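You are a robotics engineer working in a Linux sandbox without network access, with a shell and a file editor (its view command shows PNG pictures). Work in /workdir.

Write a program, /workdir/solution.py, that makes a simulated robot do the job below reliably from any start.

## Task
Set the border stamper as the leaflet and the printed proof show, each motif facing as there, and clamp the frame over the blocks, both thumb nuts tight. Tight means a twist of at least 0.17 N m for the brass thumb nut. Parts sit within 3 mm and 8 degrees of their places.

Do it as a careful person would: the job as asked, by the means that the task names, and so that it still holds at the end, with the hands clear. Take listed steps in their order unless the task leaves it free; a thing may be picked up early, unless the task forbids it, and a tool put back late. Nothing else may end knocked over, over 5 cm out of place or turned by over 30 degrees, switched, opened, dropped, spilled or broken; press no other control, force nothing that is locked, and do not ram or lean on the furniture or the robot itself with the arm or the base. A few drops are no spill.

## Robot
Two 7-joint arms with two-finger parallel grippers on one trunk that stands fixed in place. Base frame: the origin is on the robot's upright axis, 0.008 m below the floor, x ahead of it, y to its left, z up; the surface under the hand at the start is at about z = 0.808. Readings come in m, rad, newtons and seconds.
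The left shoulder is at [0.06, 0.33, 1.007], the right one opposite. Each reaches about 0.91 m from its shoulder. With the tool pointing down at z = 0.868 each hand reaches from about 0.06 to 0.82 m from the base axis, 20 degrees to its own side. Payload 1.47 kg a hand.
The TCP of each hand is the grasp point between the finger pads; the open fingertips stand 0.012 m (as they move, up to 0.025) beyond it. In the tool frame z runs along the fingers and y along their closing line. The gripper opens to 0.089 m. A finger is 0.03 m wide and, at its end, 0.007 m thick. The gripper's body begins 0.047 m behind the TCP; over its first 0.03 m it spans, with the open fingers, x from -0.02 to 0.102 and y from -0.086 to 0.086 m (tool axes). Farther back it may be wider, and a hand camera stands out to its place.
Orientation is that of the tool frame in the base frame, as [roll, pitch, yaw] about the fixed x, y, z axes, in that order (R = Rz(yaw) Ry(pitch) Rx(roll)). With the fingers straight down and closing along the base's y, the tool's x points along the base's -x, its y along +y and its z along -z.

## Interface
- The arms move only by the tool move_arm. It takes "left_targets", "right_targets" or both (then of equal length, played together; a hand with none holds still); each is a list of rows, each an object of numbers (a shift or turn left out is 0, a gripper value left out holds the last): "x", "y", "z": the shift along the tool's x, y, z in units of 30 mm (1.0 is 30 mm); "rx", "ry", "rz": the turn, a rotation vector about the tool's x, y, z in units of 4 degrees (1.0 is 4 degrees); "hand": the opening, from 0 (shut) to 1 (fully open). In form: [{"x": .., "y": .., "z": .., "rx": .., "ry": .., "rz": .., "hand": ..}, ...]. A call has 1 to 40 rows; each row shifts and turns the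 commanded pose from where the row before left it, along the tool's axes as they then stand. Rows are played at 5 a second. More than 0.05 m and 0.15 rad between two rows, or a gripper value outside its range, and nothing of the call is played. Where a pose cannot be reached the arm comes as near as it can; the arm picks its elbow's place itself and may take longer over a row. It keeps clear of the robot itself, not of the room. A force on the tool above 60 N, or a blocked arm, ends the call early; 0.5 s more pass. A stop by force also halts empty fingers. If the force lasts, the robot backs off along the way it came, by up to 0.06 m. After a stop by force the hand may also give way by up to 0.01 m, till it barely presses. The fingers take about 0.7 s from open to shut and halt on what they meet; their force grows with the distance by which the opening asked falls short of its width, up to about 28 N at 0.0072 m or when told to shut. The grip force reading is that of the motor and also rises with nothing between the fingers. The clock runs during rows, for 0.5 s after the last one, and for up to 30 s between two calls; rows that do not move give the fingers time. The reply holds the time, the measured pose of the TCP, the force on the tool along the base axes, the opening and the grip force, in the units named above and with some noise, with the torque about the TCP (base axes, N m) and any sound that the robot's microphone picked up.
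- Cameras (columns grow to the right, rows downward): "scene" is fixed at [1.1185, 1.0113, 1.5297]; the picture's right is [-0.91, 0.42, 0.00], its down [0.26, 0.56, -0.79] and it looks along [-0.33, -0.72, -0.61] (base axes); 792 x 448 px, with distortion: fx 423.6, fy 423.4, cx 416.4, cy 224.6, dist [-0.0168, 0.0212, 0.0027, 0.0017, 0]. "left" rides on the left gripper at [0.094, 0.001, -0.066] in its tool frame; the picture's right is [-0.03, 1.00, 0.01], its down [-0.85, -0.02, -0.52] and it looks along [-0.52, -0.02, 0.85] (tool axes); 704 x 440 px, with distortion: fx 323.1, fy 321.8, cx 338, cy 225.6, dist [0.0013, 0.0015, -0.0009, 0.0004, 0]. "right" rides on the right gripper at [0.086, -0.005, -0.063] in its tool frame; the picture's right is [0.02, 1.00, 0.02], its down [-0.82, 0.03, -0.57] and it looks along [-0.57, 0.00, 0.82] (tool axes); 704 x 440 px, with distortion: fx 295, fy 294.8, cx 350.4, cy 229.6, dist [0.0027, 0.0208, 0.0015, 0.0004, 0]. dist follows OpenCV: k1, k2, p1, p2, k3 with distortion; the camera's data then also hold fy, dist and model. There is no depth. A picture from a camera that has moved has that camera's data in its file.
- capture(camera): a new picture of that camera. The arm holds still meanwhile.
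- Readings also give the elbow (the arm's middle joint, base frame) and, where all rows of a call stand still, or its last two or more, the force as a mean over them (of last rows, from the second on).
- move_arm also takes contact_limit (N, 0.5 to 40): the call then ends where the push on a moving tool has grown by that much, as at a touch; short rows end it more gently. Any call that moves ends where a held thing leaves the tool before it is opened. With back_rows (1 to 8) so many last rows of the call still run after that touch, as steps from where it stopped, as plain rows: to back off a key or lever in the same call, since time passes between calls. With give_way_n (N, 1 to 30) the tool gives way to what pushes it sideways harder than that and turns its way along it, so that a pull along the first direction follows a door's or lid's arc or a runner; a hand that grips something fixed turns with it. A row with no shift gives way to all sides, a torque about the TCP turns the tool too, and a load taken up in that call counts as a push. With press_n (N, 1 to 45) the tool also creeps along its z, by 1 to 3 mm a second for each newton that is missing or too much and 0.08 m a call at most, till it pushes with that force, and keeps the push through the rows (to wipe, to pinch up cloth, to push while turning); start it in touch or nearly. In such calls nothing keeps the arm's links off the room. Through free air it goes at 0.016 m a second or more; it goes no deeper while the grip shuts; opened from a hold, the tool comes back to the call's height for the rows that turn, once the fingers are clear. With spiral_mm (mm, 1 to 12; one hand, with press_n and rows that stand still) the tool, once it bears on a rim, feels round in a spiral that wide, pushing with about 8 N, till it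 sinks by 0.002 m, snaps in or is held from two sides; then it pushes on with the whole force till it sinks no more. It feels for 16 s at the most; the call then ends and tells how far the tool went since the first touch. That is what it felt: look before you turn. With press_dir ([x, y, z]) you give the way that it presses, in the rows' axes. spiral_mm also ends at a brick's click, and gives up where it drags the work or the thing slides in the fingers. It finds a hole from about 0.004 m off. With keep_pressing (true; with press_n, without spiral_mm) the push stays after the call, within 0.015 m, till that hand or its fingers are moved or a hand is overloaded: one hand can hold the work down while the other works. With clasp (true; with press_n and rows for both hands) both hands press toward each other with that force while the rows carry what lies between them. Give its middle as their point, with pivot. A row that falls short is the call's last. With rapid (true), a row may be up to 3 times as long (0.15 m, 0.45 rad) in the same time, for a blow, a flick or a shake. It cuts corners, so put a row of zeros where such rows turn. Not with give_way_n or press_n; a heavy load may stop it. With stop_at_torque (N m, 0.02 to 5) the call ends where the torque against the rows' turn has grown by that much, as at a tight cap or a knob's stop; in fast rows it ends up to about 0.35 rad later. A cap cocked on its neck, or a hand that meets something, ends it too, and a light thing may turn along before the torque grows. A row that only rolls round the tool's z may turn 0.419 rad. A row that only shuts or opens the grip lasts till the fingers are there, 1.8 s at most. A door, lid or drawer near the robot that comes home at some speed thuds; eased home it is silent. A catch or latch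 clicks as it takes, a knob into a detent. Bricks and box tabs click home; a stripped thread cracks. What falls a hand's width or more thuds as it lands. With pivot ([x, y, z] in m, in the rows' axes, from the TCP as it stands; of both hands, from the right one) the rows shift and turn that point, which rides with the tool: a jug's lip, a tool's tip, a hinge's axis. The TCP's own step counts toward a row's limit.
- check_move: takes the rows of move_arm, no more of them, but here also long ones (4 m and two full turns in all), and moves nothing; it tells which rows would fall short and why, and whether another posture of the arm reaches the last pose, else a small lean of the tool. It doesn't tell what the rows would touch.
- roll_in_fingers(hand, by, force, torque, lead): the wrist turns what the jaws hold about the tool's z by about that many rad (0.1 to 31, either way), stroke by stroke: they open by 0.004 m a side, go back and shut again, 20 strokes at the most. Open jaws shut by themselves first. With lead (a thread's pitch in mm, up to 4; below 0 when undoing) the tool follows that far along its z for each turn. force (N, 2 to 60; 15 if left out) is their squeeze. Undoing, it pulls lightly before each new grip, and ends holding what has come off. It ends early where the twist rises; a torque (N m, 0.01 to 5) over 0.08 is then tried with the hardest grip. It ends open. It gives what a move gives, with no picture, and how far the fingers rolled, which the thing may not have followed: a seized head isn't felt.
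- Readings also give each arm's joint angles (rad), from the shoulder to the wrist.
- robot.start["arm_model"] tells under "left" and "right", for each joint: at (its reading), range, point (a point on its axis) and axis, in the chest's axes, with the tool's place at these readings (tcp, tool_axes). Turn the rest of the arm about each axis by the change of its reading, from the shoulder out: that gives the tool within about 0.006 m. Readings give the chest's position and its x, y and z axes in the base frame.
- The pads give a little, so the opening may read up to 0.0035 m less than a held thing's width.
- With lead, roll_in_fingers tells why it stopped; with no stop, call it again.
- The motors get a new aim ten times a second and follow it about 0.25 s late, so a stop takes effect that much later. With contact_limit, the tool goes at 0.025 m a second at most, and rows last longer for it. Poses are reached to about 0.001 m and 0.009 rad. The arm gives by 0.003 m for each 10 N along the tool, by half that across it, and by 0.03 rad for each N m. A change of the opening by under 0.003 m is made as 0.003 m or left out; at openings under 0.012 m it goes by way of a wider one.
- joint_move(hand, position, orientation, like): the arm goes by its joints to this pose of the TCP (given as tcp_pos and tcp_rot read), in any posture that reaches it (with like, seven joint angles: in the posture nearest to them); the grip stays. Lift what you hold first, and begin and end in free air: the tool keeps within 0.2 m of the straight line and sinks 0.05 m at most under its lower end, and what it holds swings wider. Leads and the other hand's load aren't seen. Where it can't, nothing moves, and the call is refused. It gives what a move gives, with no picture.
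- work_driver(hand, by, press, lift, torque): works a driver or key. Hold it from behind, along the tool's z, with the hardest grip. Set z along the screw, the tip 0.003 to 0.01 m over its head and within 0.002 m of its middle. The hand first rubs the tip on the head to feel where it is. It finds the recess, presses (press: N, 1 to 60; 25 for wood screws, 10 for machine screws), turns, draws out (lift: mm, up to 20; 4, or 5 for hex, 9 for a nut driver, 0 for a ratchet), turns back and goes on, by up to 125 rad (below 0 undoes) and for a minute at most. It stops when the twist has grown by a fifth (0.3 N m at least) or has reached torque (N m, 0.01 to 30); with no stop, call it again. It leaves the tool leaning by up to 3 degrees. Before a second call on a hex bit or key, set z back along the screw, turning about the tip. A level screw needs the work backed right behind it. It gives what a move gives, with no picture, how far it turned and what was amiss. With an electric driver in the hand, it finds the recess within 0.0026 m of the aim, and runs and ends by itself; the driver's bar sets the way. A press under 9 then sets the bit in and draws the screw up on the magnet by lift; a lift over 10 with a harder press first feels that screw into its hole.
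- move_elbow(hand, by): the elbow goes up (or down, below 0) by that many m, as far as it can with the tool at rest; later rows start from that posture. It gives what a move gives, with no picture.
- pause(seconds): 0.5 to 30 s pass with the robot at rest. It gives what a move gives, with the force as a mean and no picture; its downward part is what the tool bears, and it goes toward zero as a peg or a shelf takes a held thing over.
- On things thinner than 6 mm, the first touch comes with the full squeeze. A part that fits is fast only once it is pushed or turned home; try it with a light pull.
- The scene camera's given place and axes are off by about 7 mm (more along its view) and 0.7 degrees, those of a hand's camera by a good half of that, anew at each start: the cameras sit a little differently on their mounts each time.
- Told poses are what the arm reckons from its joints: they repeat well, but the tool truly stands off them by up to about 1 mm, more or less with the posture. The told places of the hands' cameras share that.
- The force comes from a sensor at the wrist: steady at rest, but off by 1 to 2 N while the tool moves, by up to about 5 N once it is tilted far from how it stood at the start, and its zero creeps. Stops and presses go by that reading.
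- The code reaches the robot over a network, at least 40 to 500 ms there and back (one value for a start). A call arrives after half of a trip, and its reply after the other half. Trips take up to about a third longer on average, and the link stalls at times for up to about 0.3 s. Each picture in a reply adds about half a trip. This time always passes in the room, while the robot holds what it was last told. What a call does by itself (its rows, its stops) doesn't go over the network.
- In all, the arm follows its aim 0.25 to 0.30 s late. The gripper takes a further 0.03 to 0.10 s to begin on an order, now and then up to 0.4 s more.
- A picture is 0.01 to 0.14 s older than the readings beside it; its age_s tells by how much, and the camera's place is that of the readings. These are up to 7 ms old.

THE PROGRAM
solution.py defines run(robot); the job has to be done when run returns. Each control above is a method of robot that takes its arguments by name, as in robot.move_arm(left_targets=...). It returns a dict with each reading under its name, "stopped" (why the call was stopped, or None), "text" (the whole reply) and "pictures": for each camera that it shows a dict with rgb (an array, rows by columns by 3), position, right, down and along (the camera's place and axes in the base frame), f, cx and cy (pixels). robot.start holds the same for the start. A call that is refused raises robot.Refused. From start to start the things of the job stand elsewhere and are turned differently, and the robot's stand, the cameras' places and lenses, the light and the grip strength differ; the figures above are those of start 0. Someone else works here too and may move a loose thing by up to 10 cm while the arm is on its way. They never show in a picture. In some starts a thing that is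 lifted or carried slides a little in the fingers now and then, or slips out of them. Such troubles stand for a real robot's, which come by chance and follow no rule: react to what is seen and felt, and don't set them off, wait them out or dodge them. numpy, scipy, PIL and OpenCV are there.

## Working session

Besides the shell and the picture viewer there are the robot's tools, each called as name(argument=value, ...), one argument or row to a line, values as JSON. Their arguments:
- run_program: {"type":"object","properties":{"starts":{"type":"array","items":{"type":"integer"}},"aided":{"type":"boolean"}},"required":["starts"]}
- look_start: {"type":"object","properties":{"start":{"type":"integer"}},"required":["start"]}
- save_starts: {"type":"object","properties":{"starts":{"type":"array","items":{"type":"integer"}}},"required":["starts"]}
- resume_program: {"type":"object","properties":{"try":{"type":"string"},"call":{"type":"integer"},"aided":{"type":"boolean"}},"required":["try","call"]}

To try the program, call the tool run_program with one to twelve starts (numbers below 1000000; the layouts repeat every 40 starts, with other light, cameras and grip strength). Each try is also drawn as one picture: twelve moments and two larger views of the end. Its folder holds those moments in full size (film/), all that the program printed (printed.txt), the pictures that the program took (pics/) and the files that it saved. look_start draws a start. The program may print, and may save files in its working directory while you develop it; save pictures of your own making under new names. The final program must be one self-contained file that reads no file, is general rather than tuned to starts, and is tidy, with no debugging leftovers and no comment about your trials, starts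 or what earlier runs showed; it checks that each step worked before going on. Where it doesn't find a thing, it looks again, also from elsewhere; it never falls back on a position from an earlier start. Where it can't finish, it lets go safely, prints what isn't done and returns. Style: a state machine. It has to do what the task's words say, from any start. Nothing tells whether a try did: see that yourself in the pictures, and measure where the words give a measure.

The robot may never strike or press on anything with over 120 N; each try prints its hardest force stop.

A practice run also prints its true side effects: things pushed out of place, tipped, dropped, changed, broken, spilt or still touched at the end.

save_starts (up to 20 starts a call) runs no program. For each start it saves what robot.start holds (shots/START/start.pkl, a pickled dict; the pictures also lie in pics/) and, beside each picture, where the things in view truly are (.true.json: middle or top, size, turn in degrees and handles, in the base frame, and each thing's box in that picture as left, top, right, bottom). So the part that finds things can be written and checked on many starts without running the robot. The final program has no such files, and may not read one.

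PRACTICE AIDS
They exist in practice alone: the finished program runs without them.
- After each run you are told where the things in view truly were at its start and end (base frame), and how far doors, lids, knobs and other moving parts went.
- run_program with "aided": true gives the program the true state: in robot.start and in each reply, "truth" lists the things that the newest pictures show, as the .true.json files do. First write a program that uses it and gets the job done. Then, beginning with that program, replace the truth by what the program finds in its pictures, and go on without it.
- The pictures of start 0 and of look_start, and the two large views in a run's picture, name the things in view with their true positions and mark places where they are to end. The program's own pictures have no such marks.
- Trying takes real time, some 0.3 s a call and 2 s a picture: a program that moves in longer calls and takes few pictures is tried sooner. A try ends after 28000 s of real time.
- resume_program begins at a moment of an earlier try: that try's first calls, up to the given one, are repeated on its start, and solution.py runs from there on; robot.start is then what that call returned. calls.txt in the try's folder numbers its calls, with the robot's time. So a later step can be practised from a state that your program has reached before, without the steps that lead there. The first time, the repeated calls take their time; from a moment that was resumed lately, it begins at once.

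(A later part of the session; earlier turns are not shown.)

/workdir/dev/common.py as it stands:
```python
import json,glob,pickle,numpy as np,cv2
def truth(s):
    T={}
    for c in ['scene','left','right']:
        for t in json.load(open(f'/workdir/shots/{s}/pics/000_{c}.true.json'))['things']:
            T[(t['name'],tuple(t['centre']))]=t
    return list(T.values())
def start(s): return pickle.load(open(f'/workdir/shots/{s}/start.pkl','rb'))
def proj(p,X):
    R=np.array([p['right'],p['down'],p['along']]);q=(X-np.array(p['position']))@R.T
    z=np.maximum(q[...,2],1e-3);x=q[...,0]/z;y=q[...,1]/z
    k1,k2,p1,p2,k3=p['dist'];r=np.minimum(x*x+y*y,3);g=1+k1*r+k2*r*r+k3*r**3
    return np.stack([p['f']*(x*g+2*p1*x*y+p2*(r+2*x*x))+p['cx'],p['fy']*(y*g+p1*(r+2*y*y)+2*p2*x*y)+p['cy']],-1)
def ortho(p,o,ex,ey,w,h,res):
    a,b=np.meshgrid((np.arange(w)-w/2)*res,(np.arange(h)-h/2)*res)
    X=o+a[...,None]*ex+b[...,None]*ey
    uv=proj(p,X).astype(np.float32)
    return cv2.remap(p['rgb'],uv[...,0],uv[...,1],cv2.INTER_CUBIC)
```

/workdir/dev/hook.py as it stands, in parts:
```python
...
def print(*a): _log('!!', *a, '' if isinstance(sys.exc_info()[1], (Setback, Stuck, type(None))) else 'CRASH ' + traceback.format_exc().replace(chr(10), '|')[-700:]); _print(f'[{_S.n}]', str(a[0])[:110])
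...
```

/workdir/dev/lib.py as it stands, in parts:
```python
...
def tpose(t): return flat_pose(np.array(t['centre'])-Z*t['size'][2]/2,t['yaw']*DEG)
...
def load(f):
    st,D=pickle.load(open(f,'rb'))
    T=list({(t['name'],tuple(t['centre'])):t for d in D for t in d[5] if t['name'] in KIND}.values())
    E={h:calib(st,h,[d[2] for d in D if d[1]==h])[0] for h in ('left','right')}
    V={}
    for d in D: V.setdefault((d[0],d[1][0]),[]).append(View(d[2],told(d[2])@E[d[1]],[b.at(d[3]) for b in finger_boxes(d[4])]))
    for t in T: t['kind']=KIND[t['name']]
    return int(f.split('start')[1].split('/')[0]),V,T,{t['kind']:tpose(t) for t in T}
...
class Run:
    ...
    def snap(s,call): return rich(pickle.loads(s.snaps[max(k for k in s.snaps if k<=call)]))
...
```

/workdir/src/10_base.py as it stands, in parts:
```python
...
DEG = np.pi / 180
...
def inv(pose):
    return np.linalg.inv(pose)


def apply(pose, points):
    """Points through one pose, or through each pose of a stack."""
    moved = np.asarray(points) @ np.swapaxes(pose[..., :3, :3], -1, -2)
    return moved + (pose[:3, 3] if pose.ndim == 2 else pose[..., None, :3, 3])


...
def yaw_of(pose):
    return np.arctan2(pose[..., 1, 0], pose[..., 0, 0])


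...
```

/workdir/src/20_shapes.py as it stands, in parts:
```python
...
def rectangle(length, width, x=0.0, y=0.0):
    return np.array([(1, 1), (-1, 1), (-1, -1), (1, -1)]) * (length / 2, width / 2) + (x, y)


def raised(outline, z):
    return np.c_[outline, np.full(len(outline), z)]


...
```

View /workdir/view/a.png

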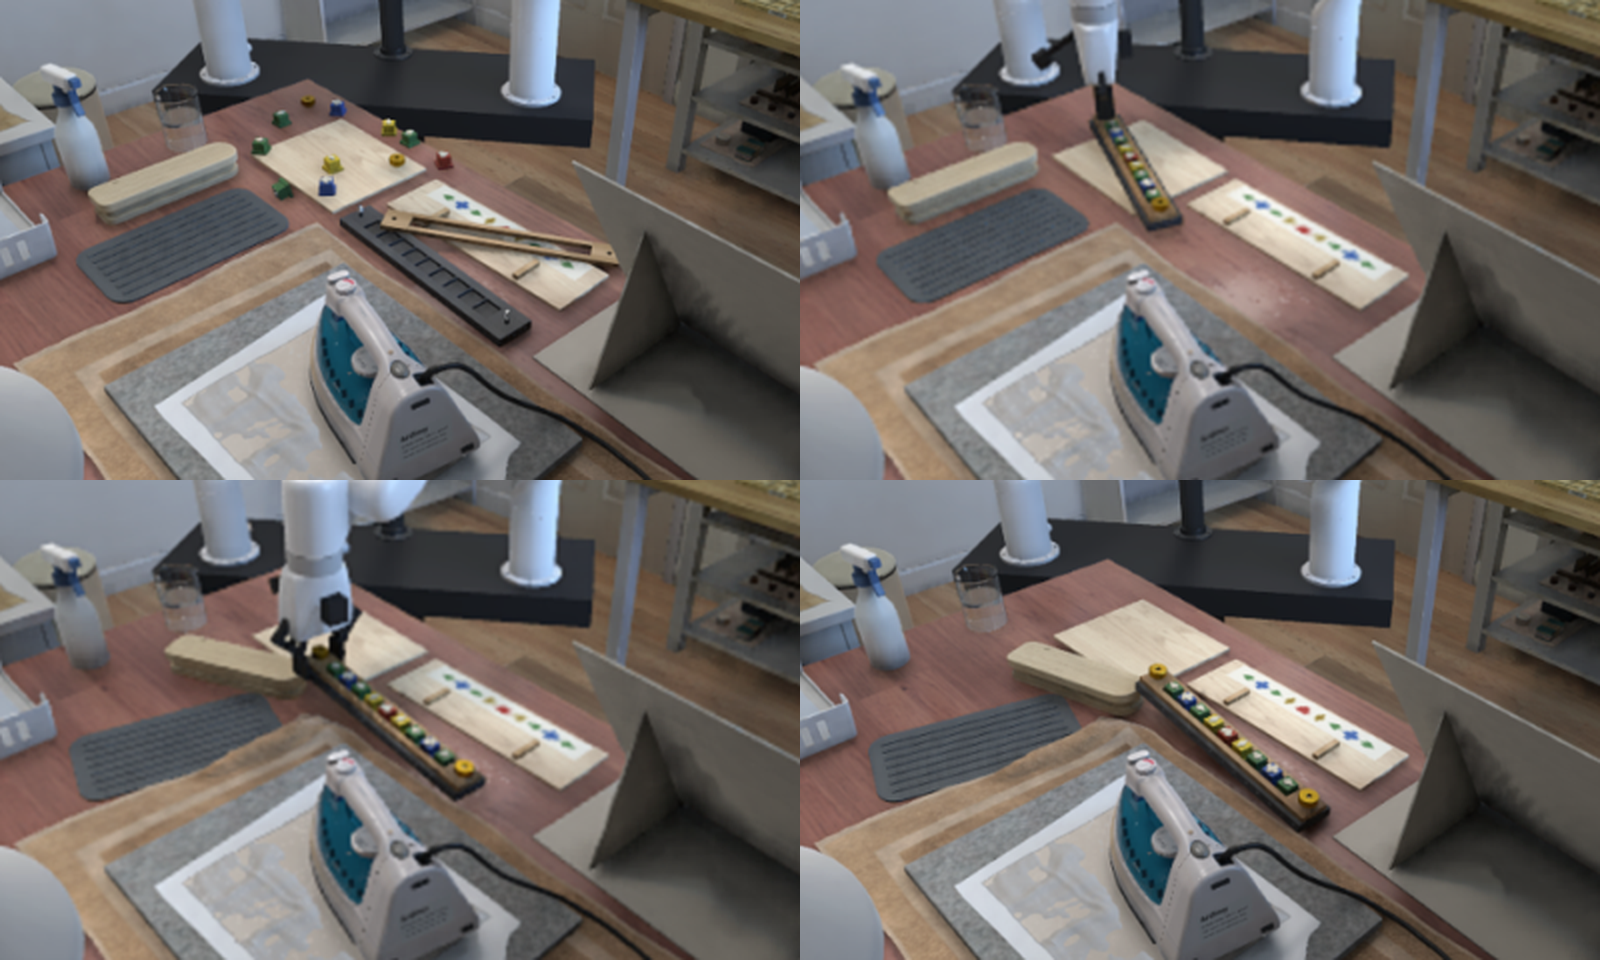

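```bash
cd /workdir; cat src/60_bench.py; cat src/70_plan.py
```

```text
# ---------------------------------------------------------------- what is known of the table

class Bench:
    """Where the things are.

    home is the pose in which the bed was found: its x runs from the leaflet towards the blocks,
    its y towards the back of the table, and its origin lies on the table top. edge is a like pose on the front edge.
    """
    TABLE = Box.slab(3, 3, -0.5, 0)
    LEAFLET = Box.slab(0.5, 0.3, 0, 0.28, x=-0.44, y=-0.09)
    KEPT_CLEAR = [Box.slab(0.5, 1, 0, 0.28, x=-0.445),         # the leaflet's side
                  Box.slab(2, 0.5, 0, 0.21, y=0.42),           # the back, with iron and sprayer
                  Box.slab(0.7, 0.4, 0, 0.02, x=-0.15, y=0.28)]  # the ironing pad
    LOW_CLUTTER = Box.slab(2, 0.5, 0, 0.047, y=0.27)
    BRINK = 0.11    # what is dropped nearer than this to the edge may bounce off the table

    def __init__(self, bed):
        self.bed, self.home = bed, levelled(bed.pose)
        self.frame = self.proof = self.board = self.edge = self.cup = None
        self.loose = []
        self.mounted = {}

    def at(self, x, y, z=0.0):
        return self.home @ shift(x, y, z)

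    @property
    def boards(self):
        return [board for board in (self.proof, self.board) if board]

    def level(self, points):
        """The height of the table or board under the points."""
        on_board = np.any([board.distance(points, 2) < 0 for board in self.boards], 0)
        return self.home[2, 3] + BOARD_TOP * on_board

    def inland(self, points):
        """How far the points lie from the table's front edge."""
        return apply(inv(self.edge), points)[..., 1]

    def off_proof(self, pose):
        """A pose of the bed, swung about its heel till a finger has room between it and the proof board or the frame."""
        corners = apply(pose, raised(rectangle(FINGER_WIDTH, BED_WIDTH, STUDS[1]), 0))
        beside = [(self.proof, 21 * MM)] + [(box, 28 * MM) for box in self.frame_boxes()]
        lack = max(room - box.distance(corners, 2).min() for box, room in beside)
        return pose @ shift(HEEL) @ turn(Z * np.clip(lack, 0, 28 * MM) / (STUDS[1] - HEEL)) @ shift(-HEEL)

    def stands(self, part):
        """Whether a part stands upright on the table or on a board."""
        return tilt_of(part.pose) < DEG and abs(part.pose[2, 3] - self.level(part.middle)) < MM

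    def unsunk(self, part):
        """A part's pose, raised if it seems to reach into the surface under it."""
        return lifted(part.pose, max(self.level(part.points).min() - part.points[:, 2].min(), 0))

    def remember(self, thing):
        if thing.kind == "frame":
            self.frame = thing
        else:
            self.loose.append(thing)

    def forget(self, thing):
        self.loose = [part for part in self.loose if part is not thing]
        if thing is self.frame:
            self.frame = None

    def stock(self, least_fit=0.0):
        """How many parts of each kind are known, loose or mounted."""
        return collections.Counter(part.kind for part in [*self.loose, *self.mounted.values()] if part.fit >= least_fit)

    def weed(self, wanted):
        """Forgets doubtful sightings of those kinds of which all that are wanted are known for sure."""
        lacking = wanted - self.stock(GOOD_FIT)
        self.loose = [part for part in self.loose if part.fit >= GOOD_FIT or part.kind in lacking]

    @property
    def stamper(self):
        return Stamper(self.mounted.values())

    def stamper_boxes(self):
        return placed(self.stamper.boxes, self.bed.pose)

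    def on_bed(self, key):
        return Thing(self.mounted[key].kind, self.bed.pose @ self.mounted[key].pose)

    def over_bed(self):
        return [Box.slab(BED_LENGTH, BED_WIDTH - 10 * MM, BED_TOP, 0.1).at(self.bed.pose)]

    def parts_in(self, boxes):
        return [part for part in self.loose if clearance(part.boxes, boxes) < 0]

    def near_cup(self, point, reach):
        return self.cup is not None and np.linalg.norm((point - self.cup)[:2]) < reach

    def fixtures(self):
        """Boxes of all that is not to be touched, the table itself aside."""
        boxes = placed(self.KEPT_CLEAR, self.home) + self.boards
        if self.proof:
            boxes += [Box.slab(10 * MM, 48 * MM, 0, REST_TOP, x, 25 * MM).at(self.proof.pose) for x in (-88 * MM, 88 * MM)]
        if self.cup is not None:
            boxes += [Box.slab(0.084, 0.036, 0, CUP_TOP).at(flat_pose(self.cup, k * np.pi / 4)) for k in range(4)]
        return boxes

    def frame_boxes(self):
        return self.frame.boxes if self.frame else []

    def lying_boxes(self, without=None):
        return [box for thing in self.loose + [self.frame] if thing and thing is not without for box in thing.boxes]

    def obstacles(self, without=None):
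        stamper = [] if without is self.bed else self.stamper_boxes()
        return [self.TABLE.at(self.home)] + self.fixtures() + stamper + self.lying_boxes(without)

    def hiders(self, near, without=None):
        """Boxes that may hide something within a hand's width of a point."""
        boxes = self.stamper_boxes() + self.lying_boxes(without)
        return [box for box in boxes if 2 * MM < box.distance(near) < 0.1]

    def free_spots(self, part, shunned=()):
        """A few spots, well apart, where the part can stand with room for the fingers; each with its cost."""
        spots = apply(self.edge, raised(grid(np.arange(-0.1, 0.55, 0.006), np.arange(0.045, 0.24, 0.006)), 0))
        edges = np.array([board.distance(spots, 2) for board in self.boards])
        flat = ((edges < -22 * MM) | (edges > 30 * MM)).all(0)
        others = [box for box in self.obstacles(part)[1:] if not any(box is board for board in self.boards)]
        room = np.min([box.distance(spots, 2) for box in others + list(shunned)], 0)
        costs = (45 * MM - room).clip(0, None) / 0.02 + np.linalg.norm(spots - part.middle, axis=1)
        costs += 2 * np.linalg.norm(spots[:, :2] - BETWEEN_HANDS, axis=1)
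        costs += (self.BRINK - self.inland(spots)).clip(0, None) / 0.05
        chosen = []
        for index in np.argsort(costs):
            if flat[index] and room[index] > 25 * MM and all(np.linalg.norm(spots[index] - spots[k]) > 0.05 for k in chosen):
                chosen.append(index)
        return [(np.r_[spots[index, :2], self.level(spots[index])], costs[index]) for index in chosen[:7]]


# ---------------------------------------------------------------- planning

BETWEEN_HANDS = (0.45, 0.0)
SPARE = 12 * MM
HOVER = 55 * MM
SECOND_CARRY, HANDY = 2.0, 2.4    # costs: of having to take a thing again, and the most that a handy transfer has
UNDERSIDE = np.array([(x, y, 2 * MM * (abs(x) < -HEEL - MM))
                      for x, y in grid(np.linspace(HEEL, -HEEL, 86), (-BED_WIDTH / 2, 0, BED_WIDTH / 2))])


@dataclass(eq=False)
class Grasp:
    """The tool's pose in the axes of the thing that it grips; seating is the further cost of mounting the thing so."""
    pose: np.ndarray
    width: float
    cost: float
    seating: float


def grasp(width, lowest, heading, lean, short=0.0, cost=0.0, mounts=False, axes=np.eye(4)):
    """A grasp with the lowest corner of the fingers at that height; mounts tells if the thing can be mounted so.

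    A lean below 0 brings the camera low, from where it judges a seat badly.
    Leaning fingers may stay short of the thing's far side, so that they clear the table when it lies on that side.
    """
    height = lowest + 9 * MM * np.cos(lean) + 15 * MM * abs(np.sin(lean))
    pose = turn(Z * heading) @ tool_pose((-short * np.sign(lean), 0, height), 0, lean) @ shift(z=9 * MM - fingertip(width))
    return Grasp(axes @ pose, width, cost + 0.3 * abs(lean) + 40 * short, 3 * min(lean, 0) ** 2 if mounts else np.inf)


@functools.cache
def grasps_of(kind):
    if kind == "bed":
        return [grasp(BED_WIDTH, 2 * MM, *way, axes=shift(STUDS[1])) for way in grid((0, 180), np.arange(-10, 51, 10)) * DEG]
    if kind == "frame":
        return [grasp(FRAME_WIDTH, lowest, *way, cost=12 * abs(x) + 20 * lowest, mounts=lowest > 0, axes=shift(x))
                for lowest, x in grid((1.5, -3), np.arange(-90, 91, 15)) * MM for way in grid((0, 180), np.arange(0, 49, 12)) * DEG]
    ways = [(heading * DEG, lean * DEG, short * MM)
            for heading, lean, short in grid(np.arange(0, 360, 30 if kind == "nut" else 90), np.arange(-90, 91, 15), (0, 4.5, 9))
            if not short or abs(lean) > 20 and (kind != "nut" or short < 5 and heading % 180 == 0)]
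    over = shift(z=NUT_TOP if kind == "nut" else 8 * MM) @ turn(X * np.pi)
    if kind == "nut":
        return ([grasp(NUT, 8 * MM, *way, mounts=True) for way in ways if not way[1]]
                + [grasp(NUT, 1 * MM, *way) for way in ways]
                + [grasp(NUT, 0.5 * MM, *way, axes=over) for way in ways if not way[2] and not 35 * DEG < abs(way[1]) < 70 * DEG])
    return ([grasp(BODY, FLANGE_TOP + 3.5 * MM, *way, mounts=abs(way[1]) < 50 * DEG and not way[2]) for way in ways]
            + [grasp(FLANGE, -2 * MM, *way, axes=over) for way in ways])


@functools.cache
def viewpoints():
    """Camera poses a unit away from the origin, which they show a little above the middle; and their headings."""
    ways = grid(*[np.arange(-0.78, 0.8, 0.13)] * 2, np.arange(0, 360, 20) * DEG)
    sights = unit(raised(ways[:, :2], 1))
    return np.array([shift(*sight) @ turn(swing(Z, sight)) @ turn(Z * (heading - np.pi / 2)) @ turn(X * (np.pi - 0.12))
                     for sight, heading in zip(sights, ways[:, 2])]), ways[:, 2]


def awkwardness(hand, tools, above=HOVER):
    """The cost of tool poses and of the poses above them; infinite where they are not to be had."""
    tilt, slope = np.arccos(np.clip(-tools[..., 2, 2], -1, 1)), np.arcsin(np.clip(abs(tools[..., 2, 1]), 0, 1))
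    costs, sound = np.full(tilt.shape, np.inf), (tilt < 56 * DEG) & (slope < 25 * DEG) & (tools[..., 2, 0] > -0.55)
    ease = np.minimum(hand.arm.ease(tools[sound]), hand.arm.ease(lifted(tools[sound], above)))
    costs[sound] = np.where(ease > 0, (tilt + 3 * slope)[sound] + 0.6 * (1 - ease) ** 2, np.inf)
    return costs


@dataclass
class Place:
    """A pose for a thing, and what speaks against it; a seat on the bed has a key."""
    pose: np.ndarray
    cost: float = 0.0
    key: object = None


@dataclass
class Transfer:
    """A way to carry a thing to a place."""
    hand: Hand
    grasp: Grasp
    place: Place
    cost: float


class Planner:
    """Chooses hands, grasps and places."""

    def __init__(self, bench, hands):
        self.bench, self.hands = bench, hands
        self.chance = np.random.default_rng(0)    # keeps a stop that led nowhere from being chosen for ever
        for hand in hands:
            hand.arm.tall_things = [Bench.LEAFLET.at(bench.home)]

    def rests(self, thing, shunned=(), tilts=(0, 25)):
        """Places at which a loose thing can be let go; it settles upright or on its side."""
        if thing.kind == "frame":
            return [Place(self.bench.proof.pose @ flat_pose((x, 25 * MM, REST_TOP), yaw), abs(x) * 5)
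                    for x, yaw in grid((0, 15 * MM, 30 * MM), (0, np.pi))]
        shape, rests = SHAPES[thing.kind], []
        spots = self.bench.free_spots(thing, shunned)
        for tilt, yaw, side in grid(tilts, np.arange(0, 360, 30), np.arange(0, 360, 90)) * DEG:
            if tilt or not side:
                pose = turn(Z * yaw) @ turn(Y * tilt) @ turn(Z * side) @ shift(*-shape.middle)
                pose = lifted(pose, 6 * MM * (tilt > 102 * DEG) - apply(pose, shape.points)[:, 2].min())
                rests += [Place(flat_pose(spot, yaw_of(self.bench.home)) @ pose, cost + 2 * tilt) for spot, cost in spots]
        return rests

    def transfer(self, thing, goals, active, stop_tilts=(), shunned=()):
        """The best way to take a thing to one of the goals, or else to a stop with such a tilt from which there is one."""
        grasps = grasps_of(thing.kind)
        grips = np.array([one.pose for one in grasps])
        obstacles = self.bench.obstacles(thing)

        def cramp(pose, index):
            room = clearance(placed(hand_boxes(grasps[index].width + SPARE), pose @ grips[index]), obstacles)
            return np.inf if room < 0 else max(0.0, 1 - room / (4 * MM))

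        def costs_at(places):
            poses, costs = np.array([place.pose for place in places]), np.array([place.cost for place in places])
            return np.array([awkwardness(hand, poses[:, None] @ grips) + costs[:, None] for hand in self.hands])

        def cheapest(places, costs):
            least, choice = np.inf, None
            for hand, place, index in zip(*np.unravel_index(np.argsort(costs, None)[:400], costs.shape)):
                if costs[hand, place, index] >= least:
                    break
                cost = costs[hand, place, index] + cramp(places[place].pose, index)
                if cost < least:
                    least, choice = cost, Transfer(self.hands[hand], grasps[index], places[place], cost)
            return choice

        if not goals:
            return None
        picking = costs_at([Place(thing.pose)])
        for costs, hand in zip(picking, self.hands):
            rolls = hand.arm.posture(thing.pose @ grips)[0][:, 6]
            costs += 0.05 * abs(rolls - hand.read("joint angles")[6]) if hand is active else 0.6
        for index in np.flatnonzero(np.isfinite(picking).any((0, 1))):
            picking[..., index] += cramp(thing.pose, index) + grasps[index].cost
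        putting = costs_at(goals) + [0 if goals[0].key is None else one.seating for one in grasps]
        direct = cheapest(goals, picking + putting)
        stops = self.rests(thing, shunned, stop_tilts) if stop_tilts and not direct else []
        if not stops:
            return direct
        onward = putting.min(1) + SECOND_CARRY
        for hand, index in np.argwhere(np.isfinite(onward)):
            onward[hand, index] += cramp(goals[putting[hand, :, index].argmin()].pose, index) + grasps[index].cost
        poses = np.array([stop.pose for stop in stops])
        tips = poses[:, None] @ np.array([one.pose @ shift(z=fingertip(one.width + SPARE)) for one in grasps])
        digging = tips[..., 2, 3] - abs(tips[..., 2, 0]) * FINGER_WIDTH / 2 < self.bench.level(place_of(poses))[:, None]
        stopping = np.where(digging, np.inf, costs_at(stops) + self.chance.uniform(0, 0.2, (len(stops), 1)))
        return cheapest(stops, picking + stopping + (stopping + onward[:, None]).min((0, 2))[:, None])

    def seats(self, kind, wanted):
        """The places on the bed for a kind of thing; wanted holds things by their keys, posed in the bed's axes."""
        return [Place(self.bench.bed.pose @ pose, key=key)
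                for key, seat in wanted.items() if seat.kind == kind for pose in like_poses(kind, seat.pose)]

    def aside(self, part, active, shunned, wanted=None):
        """The best way to get a part out of the shunned boxes: into a wanted seat that is handy, or onto a free spot.

        There it is stood upright; else laid on its side as a step towards that; else laid as it lies now.
        """
        def rests(tilts, carries):
            return [replace(rest, cost=rest.cost + carries * SECOND_CARRY) for rest in self.rests(part, shunned, tilts)]

        seating = wanted and self.transfer(part, self.seats(part.kind, wanted), active)
        if seating and seating.cost < HANDY:
            return seating
        return (self.transfer(part, rests((0, 25), 1), active, (90, 105) if part.kind == "nut" else (100, 120), shunned)
                or self.transfer(part, rests((tilt_of(part.pose) / DEG,), 3), active))

    def unloading(self, hand):
        """A pose in which the hand can put its load down as it holds it."""
        thing = Thing(hand.load.kind, hand.pose @ hand.load.pose)
        options = [(awkwardness(hand, rest.pose @ inv(hand.load.pose)) + rest.cost, rest.pose) for rest in self.rests(thing)]
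        for cost, pose in sorted(options, key=lambda option: option[0]):
            boxes = placed(hand_boxes(hand.opening + SPARE), pose @ inv(hand.load.pose))
            if np.isfinite(cost) and clearance(boxes, self.bench.obstacles()) > 0:
                return pose
        raise Setback(f"there is no room for the {thing.kind}")

    def ascent(self, hand):
        """Poses by which the hand rises clear of the table; where there is room, it draws a part in from the brink."""
        bench, start = self.bench, hand.pose
        by = np.clip(bench.home[2, 3] + 0.11 - start[2, 3], 0, HOVER)
        if hand.load and hand.load.kind != "frame":
            boxes, obstacles = hand.boxes(), bench.obstacles()
            for inward, share in grid(np.arange(bench.BRINK - bench.inland(place_of(start)), 0.01, -0.025), (0.3, 0.6)):
                stops = [lifted(start, share * by), lifted(shift(*bench.edge[:3, 1] * inward) @ start, by)]
                room = min(clearance(placed(boxes, pose), obstacles) for pose in hand.way(*stops, 0.008))
                if room > 7 * MM and hand.arm.ease(stops[1]) > 0:
                    return stops
        return [lifted(start, by / 2), hand.arm.drawn_in(lifted(start, by))]

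    def route(self, hand, goal, opening=None):
        """Poses by which the hand gets to a goal: the lowest way that is clear and within reach."""
        def over(pose, z):
            return hand.arm.drawn_in(at_height(pose, max(pose[2, 3], z)))

        def room(pose):
            return clearance(placed(boxes, pose), obstacles)

        boxes, obstacles, routes = hand.boxes(opening), self.bench.obstacles(), []
        wanted = min(12 * MM, room(hand.pose) - MM, room(goal) - MM)
        for rise in (0, 0.025, 0.06, 0.12, 0.22):
            z = min(hand.pose[2, 3], goal[2, 3]) + rise
            stops = [over(hand.pose, z), over(goal, z)][:2 * bool(rise)] + [goal]
            poses = hand.path(stops, 0.02)
            flaw = max(wanted - min(map(room, poses)), 0) - 0.01 * min(hand.arm.ease(np.array(poses)).min() + 0.15, 0)
            if flaw <= 0:
                return stops
            routes.append((flaw, stops))
        return min(routes, key=lambda route: route[0])[1]

    def outlook(self, target, fineness, active, earlier=()):
        """A hand and its pose for a picture of the target, that fine per pixel, from another side than earlier ones."""
        cameras, headings = viewpoints()
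        sights, options = place_of(cameras), []
        costs = 2 * (1 - sights[:, 2]) + 0.2 * abs(wrap(headings - yaw_of(self.bench.home) - np.pi / 2)) ** 2
        for view in earlier:
            apart = np.arccos((sights @ unit(place_of(view.camera) - target)).clip(-1, 1))
            costs = costs + 12 * (25 * DEG - apart).clip(0, None)
        for hand in self.hands:
            tools = cameras @ inv(hand.mount)
            tools[:, :3, 3] += target + sights * (fineness * hand.focal - 1)
            ease = hand.arm.ease(tools)
            folded = (0.3 - hand.arm.posture(tools)[0][:, 1]).clip(0, None)
            total = costs + 0.4 * (1 - ease) ** 2 + folded + 0.8 * (hand is not active)
            options += [(total[k], hand, tools[k]) for k in np.flatnonzero((ease > 0.1) & (tools[:, 2, 2] < -0.45))]
        obstacles = self.bench.obstacles() + [Bench.LOW_CLUTTER.at(self.bench.home)]
        for _, hand, tool in sorted(options, key=lambda option: option[0]):
            if clearance(placed(hand_boxes(OPEN), tool), obstacles) > 15 * MM:
                return hand, tool
        return None

    def pitched_bed(self, pose, pitch):
        """The bed over a level pose, with its near end raised by that angle, let down till it touches."""
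        pose = pose @ shift(HEEL) @ turn(-Y * pitch) @ shift(-HEEL)
        underside = apply(pose, UNDERSIDE)
        return lifted(pose, (self.bench.level(underside) - underside[:, 2]).max())

    def resting_bed(self, pose):
        """The bed as it comes to lie at a place, maybe with one end on a board."""
        return min((self.pitched_bed(levelled(pose), pitch) for pitch in np.arange(0, 3, 0.05) * DEG), key=lambda one: one[2, 3])

    def raised_bed(self, pose, share):
        """The bed with its near end raised, by that share of what it takes to clear the block board."""
        above = UNDERSIDE[self.bench.board.distance(apply(pose, UNDERSIDE), 2) < 6 * MM, 0]
        pitch = np.arctan2(BOARD_TOP + 2 * MM, above.min(initial=1) - HEEL)
        return self.pitched_bed(pose, np.clip(pitch, 3 * DEG, 12 * DEG) * share)

    def haul(self, start, goal):
        """Poses of the bed as it is raised at its near end, swung about its heel, slid, swung again and lowered."""
        heels = [apply(pose, HEEL * X) for pose in (start, goal)]
        run = (heels[1] - heels[0]) * np.sign((heels[1] - heels[0]) @ start[:3, 0])
        course = np.arctan2(run[1], run[0]) if np.linalg.norm(run) > 0.1 else yaw_of(start)
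        stages = np.array([(*heels[end][:2], wrap(yaw - course), share) for end, yaw, share in (
            (0, yaw_of(start), 0), (0, yaw_of(start), 1), (0, course, 1),
            (1, course, 1), (1, yaw_of(goal), 1), (1, yaw_of(goal), 0))])
        steps = [stages[:1]] + [np.linspace(a, b, int(np.linalg.norm((b - a) * (1, 1, 0.4, 0.08)) / 0.008) + 2)[1:]
                                for a, b in zip(stages, stages[1:])]
        return np.array([self.raised_bed(flat_pose((x, y, 0), course + yaw) @ shift(-HEEL), share)
                         for x, y, yaw, share in np.concatenate(steps)])

    def hauler(self, poses):
        """The cost of taking the bed through the poses, and the hand and grasp that do it best."""
        options = [(awkwardness(hand, poses[::3] @ one.pose, 0.02).max() + one.cost, hand, one)
                   for hand in self.hands for one in grasps_of("bed")]
        beside = [box for box in self.bench.fixtures() + self.bench.frame_boxes() if box is not self.bench.board]

        def cramped(cost, hand, one):
            boxes = placed(hand_boxes(one.width), one.pose) + SHAPES["bed"].boxes[:1]
            room = min(clearance(placed(boxes, pose), beside) for pose in [*poses[4::4], poses[-1]])
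            return cost + max(1 - room / (10 * MM), 0) ** 2 * 4, hand, one

        options.sort(key=lambda option: option[0])
        return min([cramped(*option) for option in options[:3] if np.isfinite(option[0])] or options,
                   key=lambda option: option[0])

    def lane(self, poses):
        """Boxes round all that the bed and the fingers sweep."""
        swept = [Box.slab(BED_LENGTH + 0.03, BED_WIDTH + 0.03, -6 * MM, 0.1), Box.slab(0.08, 0.11, -6 * MM, 0.1, STUDS[1])]
        return [box.at(pose) for pose in [*poses[::3], poses[-1]] for box in swept]

    def discomfort(self, pose):
        """The cost of working with the bed at a pose; infinite unless it lies firm and both studs are within reach."""
        bench, along = self.bench, np.arange(0, 0.1, 0.004)
        spots = apply(pose, raised(grid(along, (-10 * MM, 10 * MM)), 0)[:, None] * [(1, 1, 0), (-1, 1, 0)])
        firm = along[(bench.board.distance(spots, 2) < 0).reshape(len(along), -1).all(1)].max(initial=0)
        studs = apply(pose, [(x, 0, 0.075) for x in STUDS])
        ease = np.max([[hand.arm.ease(hand.arm.plumb(stud)) for stud in studs] for hand in self.hands], 0).min()
        if firm < 45 * MM or ease < 0 or bench.near_cup(studs[1], 0.11):
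            return np.inf
        return 3 * (1 - firm / 0.1) ** 2 + 2 * (1 - ease) ** 2

    def work_place(self):
        """A pose for the bed across the block board, with its heel off the board; None if it can be taken to none."""
        bench, options = self.bench, []
        for x, y, yaw in grid(np.arange(0.1, 0.22, 0.012), np.arange(-0.024, 0.025, 0.008), np.arange(-39, 7, 3) * DEG):
            pose = bench.home @ flat_pose((x, y, 0), yaw) @ shift(-HEEL)
            if bench.board.distance(apply(pose, UNDERSIDE[:3]), 2).min() > 38 * MM:
                strip = Box.slab(BED_LENGTH + 0.06, BED_WIDTH + 0.06, 0, 0.1).at(pose)
                crowd = sum(strip.distance(part.middle, 2) < 0 for part in bench.loose)
                squeeze = max(1 - clearance(placed(SHAPES["bed"].boxes, pose), [bench.proof]) / (12 * MM), 0)
                options.append((self.discomfort(pose) + 0.15 * crowd + 4 * squeeze + 15 * abs(y), pose))
        least, choice = np.inf, None
        for rank, (cost, pose) in enumerate(sorted(options, key=lambda option: option[0])):
            if cost >= least or rank > 25 and least < cost + 3:
                break
            cost += self.hauler(self.haul(bench.bed.pose, pose))[0]
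            if cost < least:
                least, choice = cost, pose
        return choice
```

```bash
cd /workdir; ls shots | tr '\n' ' '; ls shots/11 shots/11/pics; cat dev/lib.py; cat > dev/t.py <<'E'
import json,glob,collections
c=collections.Counter()
for f in glob.glob('/workdir/shots/*/pics/*.true.json')+glob.glob('/workdir/shots/*/*.true.json'):
    d=json.load(open(f))
    T=d if isinstance(d,list) else d.get('things',d)
    for t in T: c[t['name']]+=1
print(c)
import pickle
c=collections.Counter()
for f in glob.glob('/workdir/runs/04[35]*/looks.pkl'):
    for l in pickle.load(open(f,'rb')):
        for t in l['truth']: c[t['name']]+=1
print(c)
E
cd dev; timeout 100 python t.py
```

```text
0 1 10 11 12 13 14 15 16 17 18 19 2 20 21 22 23 24 25 26 27 3 4 5 6 7 8 9 shots/11:
pics
start.pkl

shots/11/pics:
000_left.json
000_left.png
000_left.true.json
000_right.json
000_right.png
000_right.true.json
000_scene.json
000_scene.png
000_scene.true.json
import glob,pickle,time,sys,json
from common import truth,start
for _f in sorted(glob.glob('/workdir/src/*.py')): exec(compile(open(_f).read(),_f,'exec'))
np.set_printoptions(precision=4,suppress=True,linewidth=170)
def told(p):
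    C=shift(*p['position']);C[:3,:3]=Rotation.from_matrix(np.array([p['right'],p['down'],p['along']]).T).as_matrix();return C
KIND={'green leaf block':'leaf','blue flower block':'flower','yellow diamond block':'diamond','red heart block':'heart','brass thumb nut':'nut','stamper bed':'bed','clamp frame':'frame','proof board':'proof','block board':'board'}
def tpose(t): return flat_pose(np.array(t['centre'])-Z*t['size'][2]/2,t['yaw']*DEG)
def draw(view,items,centre=None,half=(40,40),k=5,hiders=()):
    c=np.rint(view.project(centre)).astype(int) if centre is not None else np.array([352,220])
    o=c-half
    M=np.array([[k,0,-o[0]*k],[0,k,-o[1]*k]],float)
    im=cv2.warpAffine((255*view.image**.7).astype(np.uint8),M,(int(2*half[0]*k),int(2*half[1]*k)),flags=cv2.INTER_CUBIC)[...,::-1].copy()
    for sh,pose in items:
        px,n,seen=view.edges(sh,pose);seen&=view.shows(apply(pose,sh.points),hiders)
        for p in px[seen]: cv2.circle(im,tuple(np.rint((p-o)*k*4).astype(int)),4 if k>1.5 else 2,(255,0,255),-1,cv2.LINE_AA,2)
    return im
def sheet(ims,cols,name='/workdir/view/a.png'):
    h=max(i.shape[0] for i in ims);w=max(i.shape[1] for i in ims)
    ims=[np.pad(i,((0,h-i.shape[0]),(0,w-i.shape[1]),(0,0))) for i in ims]
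    while len(ims)%cols: ims.append(ims[0]*0)
    cv2.imwrite(name,np.vstack([np.hstack(ims[i:i+cols]) for i in range(0,len(ims),cols)]))
def show(P): return f"({P[0,3]*1e3:.1f} {P[1,3]*1e3:.1f} {P[2,3]*1e3:.1f} yaw {yaw_of(P)/DEG:.1f} tilt {tilt_of(P)/DEG:.1f})"
def tool(st,h): return shift(*st[h+'_tcp_pos'])@turn(Rotation.from_euler('xyz',st[h+'_tcp_rot']).as_rotvec())
def calib(st,h,pics=()):
    p=dict(st['pictures'][h]);M=inv(tool(st,h))@told(p);p['rgb']=np.mean([p['rgb']]+[q['rgb'] for q in pics],0)
    v=[View(p,M)];sh=finger_shape(st[h+'_grip_width'])
    q=refine(sh,search(sh,np.eye(4),v,leeway(4,4),sigmas=(6,4,3,2,1.4,1,0,0)),v,leeway(3,3,.25,.25))
    return inv(M)@inv(q)@M,score(sh,q,v),v[0],sh,q
SETS=sorted(glob.glob('/workdir/runs/01[12]_start*/data.pkl'),key=lambda f:int(f.split('start')[1].split('/')[0]))
def load(f):
    st,D=pickle.load(open(f,'rb'))
    T=list({(t['name'],tuple(t['centre'])):t for d in D for t in d[5] if t['name'] in KIND}.values())
    E={h:calib(st,h,[d[2] for d in D if d[1]==h])[0] for h in ('left','right')}
    V={}
    for d in D: V.setdefault((d[0],d[1][0]),[]).append(View(d[2],told(d[2])@E[d[1]],[b.at(d[3]) for b in finger_boxes(d[4])]))
    for t in T: t['kind']=KIND[t['name']]
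    return int(f.split('start')[1].split('/')[0]),V,T,{t['kind']:tpose(t) for t in T}
class Fake:
    def __init__(s,st): s.start=st
def bench_of(T):
    K={KIND[t['name']]:t for t in T if t['name'] in KIND}
    b=Bench(Thing('bed',tpose(K['bed'])))
    b.frame=Thing('frame',tpose(K['frame']));b.board=Box.slab(*K['board']['size'][:2],0,BOARD_TOP).at(at_height(tpose(K['board']),b.home[2,3]))
    b.proof=Box.slab(.35,.105,0,BOARD_TOP).at(at_height(tpose(K['proof']),b.home[2,3]) if 'proof' in K else b.at(.01,-.12)@turn(Z*.06))
    b.loose=[Thing(KIND[t['name']],tpose(t)) for t in T if KIND.get(t['name']) in list(MOTIFS)+['nut']]
    for t in T:
        if t['name']=='filling cup': b.cup=np.array(t['centre'])-Z*.0475
    return b

def rich(o):
    if isinstance(o, tuple) and len(o) == 2 and isinstance(o[0], str) and o[0][0] == '@':
        x = object.__new__(globals()[o[0][1:]]); vars(x).update(rich(o[1])); return x
    if isinstance(o, list): return [rich(v) for v in o]
    if type(o) is dict: return {k: rich(v) for k, v in o.items()}
    return o
class Run:
    def __init__(s,d):
        s.d=D=f'/workdir/runs/{d}/';s.looks=pickle.load(open(D+'looks.pkl','rb'));s.pics=sorted(glob.glob(D+'pics/*.png'),key=lambda f:int(f.split('/')[-1].split('_')[0]))[-len(s.looks):]
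        s.snaps=pickle.load(open(D+'snap.pkl','rb')) if glob.glob(D+'snap.pkl') else {}
    def view(s,n):
        L=s.looks[n-1];f=s.pics[n-1];p=json.load(open(f[:-3]+'json'));p['rgb']=cv2.imread(f)[...,::-1]
        return View(p,L['pose']@L['mount'],placed(finger_boxes(L['opening']),L['pose']))
    def snap(s,call): return rich(pickle.loads(s.snaps[max(k for k in s.snaps if k<=call)]))
    def bench(s,n): return s.snap(s.looks[n-1]['n']-1)['bench']
Counter({'green leaf block': 336, 'blue flower block': 168, 'yellow diamond block': 168, 'brass thumb nut': 168, 'stamper bed': 84, 'red heart block': 84, 'clamp frame': 84, 'block board': 75, 'filling cup': 75, 'trigger': 42, 'proof board': 30, 'wooden clapper': 15, 'water sprayer': 3, 'spray button': 3, 'filler flap': 3})
Counter({'green leaf block': 5952, 'blue flower block': 2976, 'yellow diamond block': 2976, 'brass thumb nut': 2976, 'stamper bed': 1488, 'red heart block': 1488, 'clamp frame': 1488, 'block board': 1284, 'proof board': 809, 'wooden clapper': 673, 'filling cup': 592, 'silicone iron rest': 438, 'spray button': 197, 'trigger': 135, 'steam dial': 93, 'iron': 61, 'leaflet': 37, 'water sprayer': 29, 'filler flap': 19, 'wool pressing mat': 17, 'creased tea-dyed calico': 10, 'heat dial': 2, 'grey power button': 1, 'towel': 1})
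```

```bash
cd /workdir; cat > dev/t.py <<'E'
from lib import *
rows={}
for d in sorted(glob.glob('/workdir/runs/*/looks.pkl')):
    name=d.split('/')[-2]; s=int(name.split('start')[1])%40
    try:
        L=pickle.load(open(d,'rb')); r=Run(name)
        if not r.snaps: continue
        b=r.snap(max(r.snaps))['bench']
    except Exception as e: continue
    row=rows.setdefault(s,{})
    for l in L[:30]:
        for t in l['truth']:
            if t['name'] in('wooden clapper','silicone iron rest','block board','wool pressing mat','towel') and t['name'] not in row:
                P=inv(b.home)@tpose(t); row[t['name']]=(P,t['size'])
for s in sorted(rows):
    o=f'{s:2d}'
    for n in ('wooden clapper','silicone iron rest','block board'):
        if n in rows[s]:
            P,size=rows[s][n]; c=apply(P,raised(rectangle(size[0],size[1]),0))
            if n=='block board': o+=f'  | board u{c[:,0].min()*1e3:.0f}..{c[:,0].max()*1e3:.0f} vmax {c[:,1].max()*1e3:.0f}'
            else:
                k=np.argsort(c[:,1])[:2]
                o+=f'  | {n[-7:]} near {np.round(c[k,:2]*1e3).astype(int).tolist()} h{(P[2,3]+size[2])*1e3:.0f} y{(yaw_of(P)/DEG)%180:.0f}'
    print(o)
print(rows[11])
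E
cd dev; timeout 200 python t.py
```

```text
Traceback (most recent call last):
  File "/workdir/dev/t.py", line 14, in <module>
    P=inv(b.home)@tpose(t); row[t['name']]=(P,t['size'])
                  ~~~~~^^^
  File "/workdir/dev/lib.py", line 8, in tpose
    def tpose(t): return flat_pose(np.array(t['centre'])-Z*t['size'][2]/2,t['yaw']*DEG)
                                                           ~^^^^^^^^
KeyError: 'size'
```

```bash
cd /workdir/dev; sed -i "s/and t\['name'\] not in row:/and t['name'] not in row and 'size' in t:/" t.py; timeout 200 python t.py
```

```text
 0  | clapper near [[408, 77], [469, 78]] h46 y90  | on rest near [[362, 68], [221, 74]] h7 y87  | board u194..412 vmax 19
 1  | clapper near [[469, 114], [528, 123]] h44 y99  | on rest near [[250, 97], [398, 104]] h6 y93  | board u232..482 vmax 41
 2  | clapper near [[406, 145], [474, 151]] h44 y95  | on rest near [[226, 122], [375, 141]] h8 y97  | board u216..452 vmax 63
 3  | clapper near [[434, 76], [496, 77]] h44 y91  | on rest near [[391, 61], [245, 65]] h7 y88  | board u199..464 vmax 44
 4  | clapper near [[548, -410], [483, -402]] h28 y83  | on rest near [[309, -396], [463, -395]] h-5 y90  | board u248..500 vmax 79
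 5  | clapper near [[407, 120], [467, 129]] h41 y98  | on rest near [[218, 112], [362, 126]] h7 y95  | board u199..445 vmax 62
 6  | clapper near [[433, 83], [376, 99]] h45 y75  | on rest near [[222, 92], [361, 105]] h8 y96  | board u210..474 vmax 61
 7  | clapper near [[449, 111], [517, 123]] h44 y100  | on rest near [[245, 89], [390, 102]] h6 y95  | board u208..452 vmax 49
 8  | clapper near [[464, 46], [404, 53]] h38 y83  | on rest near [[224, 58], [378, 63]] h6 y92  | board u213..443 vmax 2
 9  | clapper near [[414, 81], [474, 85]] h41 y94  | on rest near [[222, 67], [375, 70]] h7 y91  | board u208..444 vmax 15
10  | clapper near [[413, 117], [479, 120]] h42 y92  | board u227..459 vmax 60
11  | clapper near [[399, 56], [462, 58]] h39 y92  | on rest near [[216, 75], [370, 80]] h5 y92  | board u203..445 vmax 26
12  | clapper near [[415, 91], [475, 92]] h46 y91  | on rest near [[376, 87], [222, 92]] h7 y88  | board u197..445 vmax 34
13  | clapper near [[456, 20], [392, 29]] h41 y82  | on rest near [[226, 49], [374, 50]] h7 y90  | board u216..431 vmax -3
14  | clapper near [[503, 31], [435, 36]] h44 y86  | on rest near [[397, 36], [250, 55]] h7 y83  | board u209..434 vmax -10
15  | clapper near [[506, 28], [444, 31]] h40 y87  | on rest near [[405, 26], [252, 41]] h8 y84  | board u228..457 vmax -2
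16  | clapper near [[435, 93], [495, 99]] h44 y95  | on rest near [[245, 77], [394, 82]] h7 y92  | board u235..460 vmax 26
17  | clapper near [[442, 96], [508, 102]] h41 y95  | on rest near [[256, 95], [402, 100]] h7 y92  | board u245..470 vmax 36
18  | clapper near [[413, 63], [474, 65]] h42 y92  | on rest near [[367, 76], [226, 78]] h6 y89  | board u214..429 vmax 12
19  | clapper near [[435, 72], [495, 74]] h43 y92  | on rest near [[395, 61], [241, 65]] h6 y89  | board u235..448 vmax 15
20  | clapper near [[426, 95], [488, 99]] h37 y93  | on rest near [[241, 95], [381, 96]] h4 y90  | board u226..445 vmax 35
21  | clapper near [[445, 100], [507, 101]] h45 y91  | on rest near [[257, 104], [396, 110]] h7 y92  | board u244..466 vmax 42
22  | clapper near [[432, 105], [499, 112]] h42 y96  | on rest near [[244, 109], [394, 117]] h6 y93  | board u241..464 vmax 51
23  | clapper near [[432, 93], [498, 96]] h39 y92  | on rest near [[396, 93], [242, 95]] h7 y89  | board u237..459 vmax 57
24  | clapper near [[436, 68], [496, 69]] h41 y91  | on rest near [[392, 65], [252, 66]] h7 y90  | board u227..455 vmax 4
25  | clapper near [[469, 78], [535, 92]] h41 y102  | on rest near [[391, 84], [248, 86]] h7 y89  | board u220..445 vmax 47
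26  | clapper near [[410, 57], [477, 61]] h45 y93  | on rest near [[222, 73], [373, 73]] h6 y90  | board u206..439 vmax 7
27  | clapper near [[440, 102], [507, 111]] h44 y97  | on rest near [[250, 93], [404, 105]] h6 y94  | board u240..494 vmax 48
{'block board': (array([[ 0.9994, -0.0352,  0.    ,  0.3241],
       [ 0.0352,  0.9994,  0.    , -0.0717],
       [ 0.    ,  0.    ,  1.    , -0.0007],
       [ 0.    ,  0.    ,  0.    ,  1.    ]]), [0.235, 0.188, 0.008]), 'silicone iron rest': (array([[-0.0352, -0.9994,  0.    ,  0.2882],
       [ 0.9994, -0.0352,  0.    ,  0.2165],
       [ 0.    ,  0.    ,  1.    , -0.0007],
       [ 0.    ,  0.    ,  0.    ,  1.    ]]), [0.278, 0.154, 0.006]), 'wooden clapper': (array([[ 0.0352,  0.9994,  0.    ,  0.4263],
       [-0.9994,  0.0352,  0.    ,  0.1735],
       [ 0.    ,  0.    ,  1.    , -0.0007],
       [ 0.    ,  0.    ,  0.    ,  1.    ]]), [0.233, 0.063, 0.04])}
```

```bash
cd /workdir; grep -aH "STOP\|SHORT" runs/045_start27/log.txt runs/045_start2/log.txt | cut -c1-330; dev/lg 045_start27 55 100 170; grep -a "feel" runs/045_start27/log.txt runs/045_start2/log.txt | sed -E 's/ +/ /g' | awk -F'[][]' '{n=split($6,f," "); if (f[1]^2+f[2]^2+f[3]^2>200) print}' | cut -c1-160
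```

```text
runs/045_start27/log.txt:[61 p17 153s]   STOP stopped in row 4 (left hand): the held thing left the tool; the commanded pose is now the measured one
runs/045_start27/log.txt:[61 p17 153s]   SHORT left (686.2 82.1 899.8 y15.0 t179.4) goal (685.4 82.3 899.5 y15.0 t179.4) n 2 joints [0.382, 0.812, -0.007, 1.047, -0.003, 1.288, 0.642] elbow [ 290.9  237.  1170.2] ["left joints allow a turn about the tool's z of: [4.014, -2.618]", 'stopped in row 4 (left hand): the held thing lef
runs/045_start2/log.txt:[394 p72 942s]   STOP stopped in row 10 (left hand): the held thing left the tool; the commanded pose is now the measured one
runs/045_start2/log.txt:[394 p72 942s]   SHORT left (691.9 92.3 883.3 y69.0 t179.9) goal (710.0 116.8 882.2 y91.4 t180.0) n 1 joints [0.421, 0.826, -0.106, 1.079, 0.08, 1.243, 1.527] elbow [ 291.1  233.2 1167.9] ["left joints allow a turn about the tool's z of: [4.887, -1.745]", 'stopped in row 10 (left hand): the held thing lef
runs/045_start2/log.txt:[428 p79 1037s]   STOP stopped in row 4 (right hand): the held thing left the tool; the commanded pose is now the measured one
runs/045_start2/log.txt:[428 p79 1037s]   SHORT right (784.8 -145.2 879.8 y-4.1 t150.0) goal (785.2 -145.6 879.6 y-4.2 t150.0) n 2 joints [0.195, 0.752, 0.106, 1.398, -0.473, 0.541, 0.681] elbow [ 293.1 -277.8 1185. ] ["right joints allow a turn about the tool's z of: [3.142, -4.014]", 'stopped in row 4 (right hand): the held th
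[56 p17] confirm left frame (52.7 -78.9 15.8 y-25.2 t0.5) 0.64 err[-0.2 -0.3 0.1] y-0.7 t0
[59 p17] feel False [-0.4 -0.4 -0.5] 0.32 [-0.2 -0.3 -0.3]
[60 p17] held frame 42.0 28.2 (30.4 0.0 20.4 y-180.0 t179.8)
[61 p17] STOP stopped in row 4 (left hand): the held thing left the tool; the commanded pose is now the measured one
[61 p17] SHORT left (686.2 82.1 899.8 y15.0 t179.4) goal (685.4 82.3 899.5 y15.0 t179.4) n 2 joints [0.382, 0.812, -0.007, 1.047, -0.003, 1.288, 0.642] elbow [ 290.9 237.
[61 p17] !! STOW_FRAME: stopped in row 4 (left hand): the held thing left the tool; the commanded pose is now the measured one 
[61 p17] RECOVER cpu 75
[72 p19] elbow left [0.2571, 0.356, 1.2279] None
[74 p20] bed True (-0.4 0.0 0.0 y-0.0 t0.0) 0.65 err[0.5 1.3 0.8] y-0.5 t0
[92 p26] parts nut(427.9 -124.9 8.0 y-123.2 t0.0)0.90 nut(560.1 42.5 0.0 y-162.3 t0.0)0.86 leaf(360.0 72.7 0.0 y-175.9 t0.0)0.74 diamond(284.8 -4.5 8.0 y91.5 t0.0)0.82 le
[92 p26] STOW_FRAME cpu 123
[95 p27] confirm left frame (47.1 -90.0 12.0 y-25.3 t3.1) 0.67 err[-0.3 1. 0.3] y0.3 t3
[98 p27] feel False [ 0. 0.2 -0.8] 0.08 [-0.5 -0.2 -0.4]
[99 p27] held frame 42.0 27.9 (0.1 -0.0 25.1 y180.0 t179.6)
```

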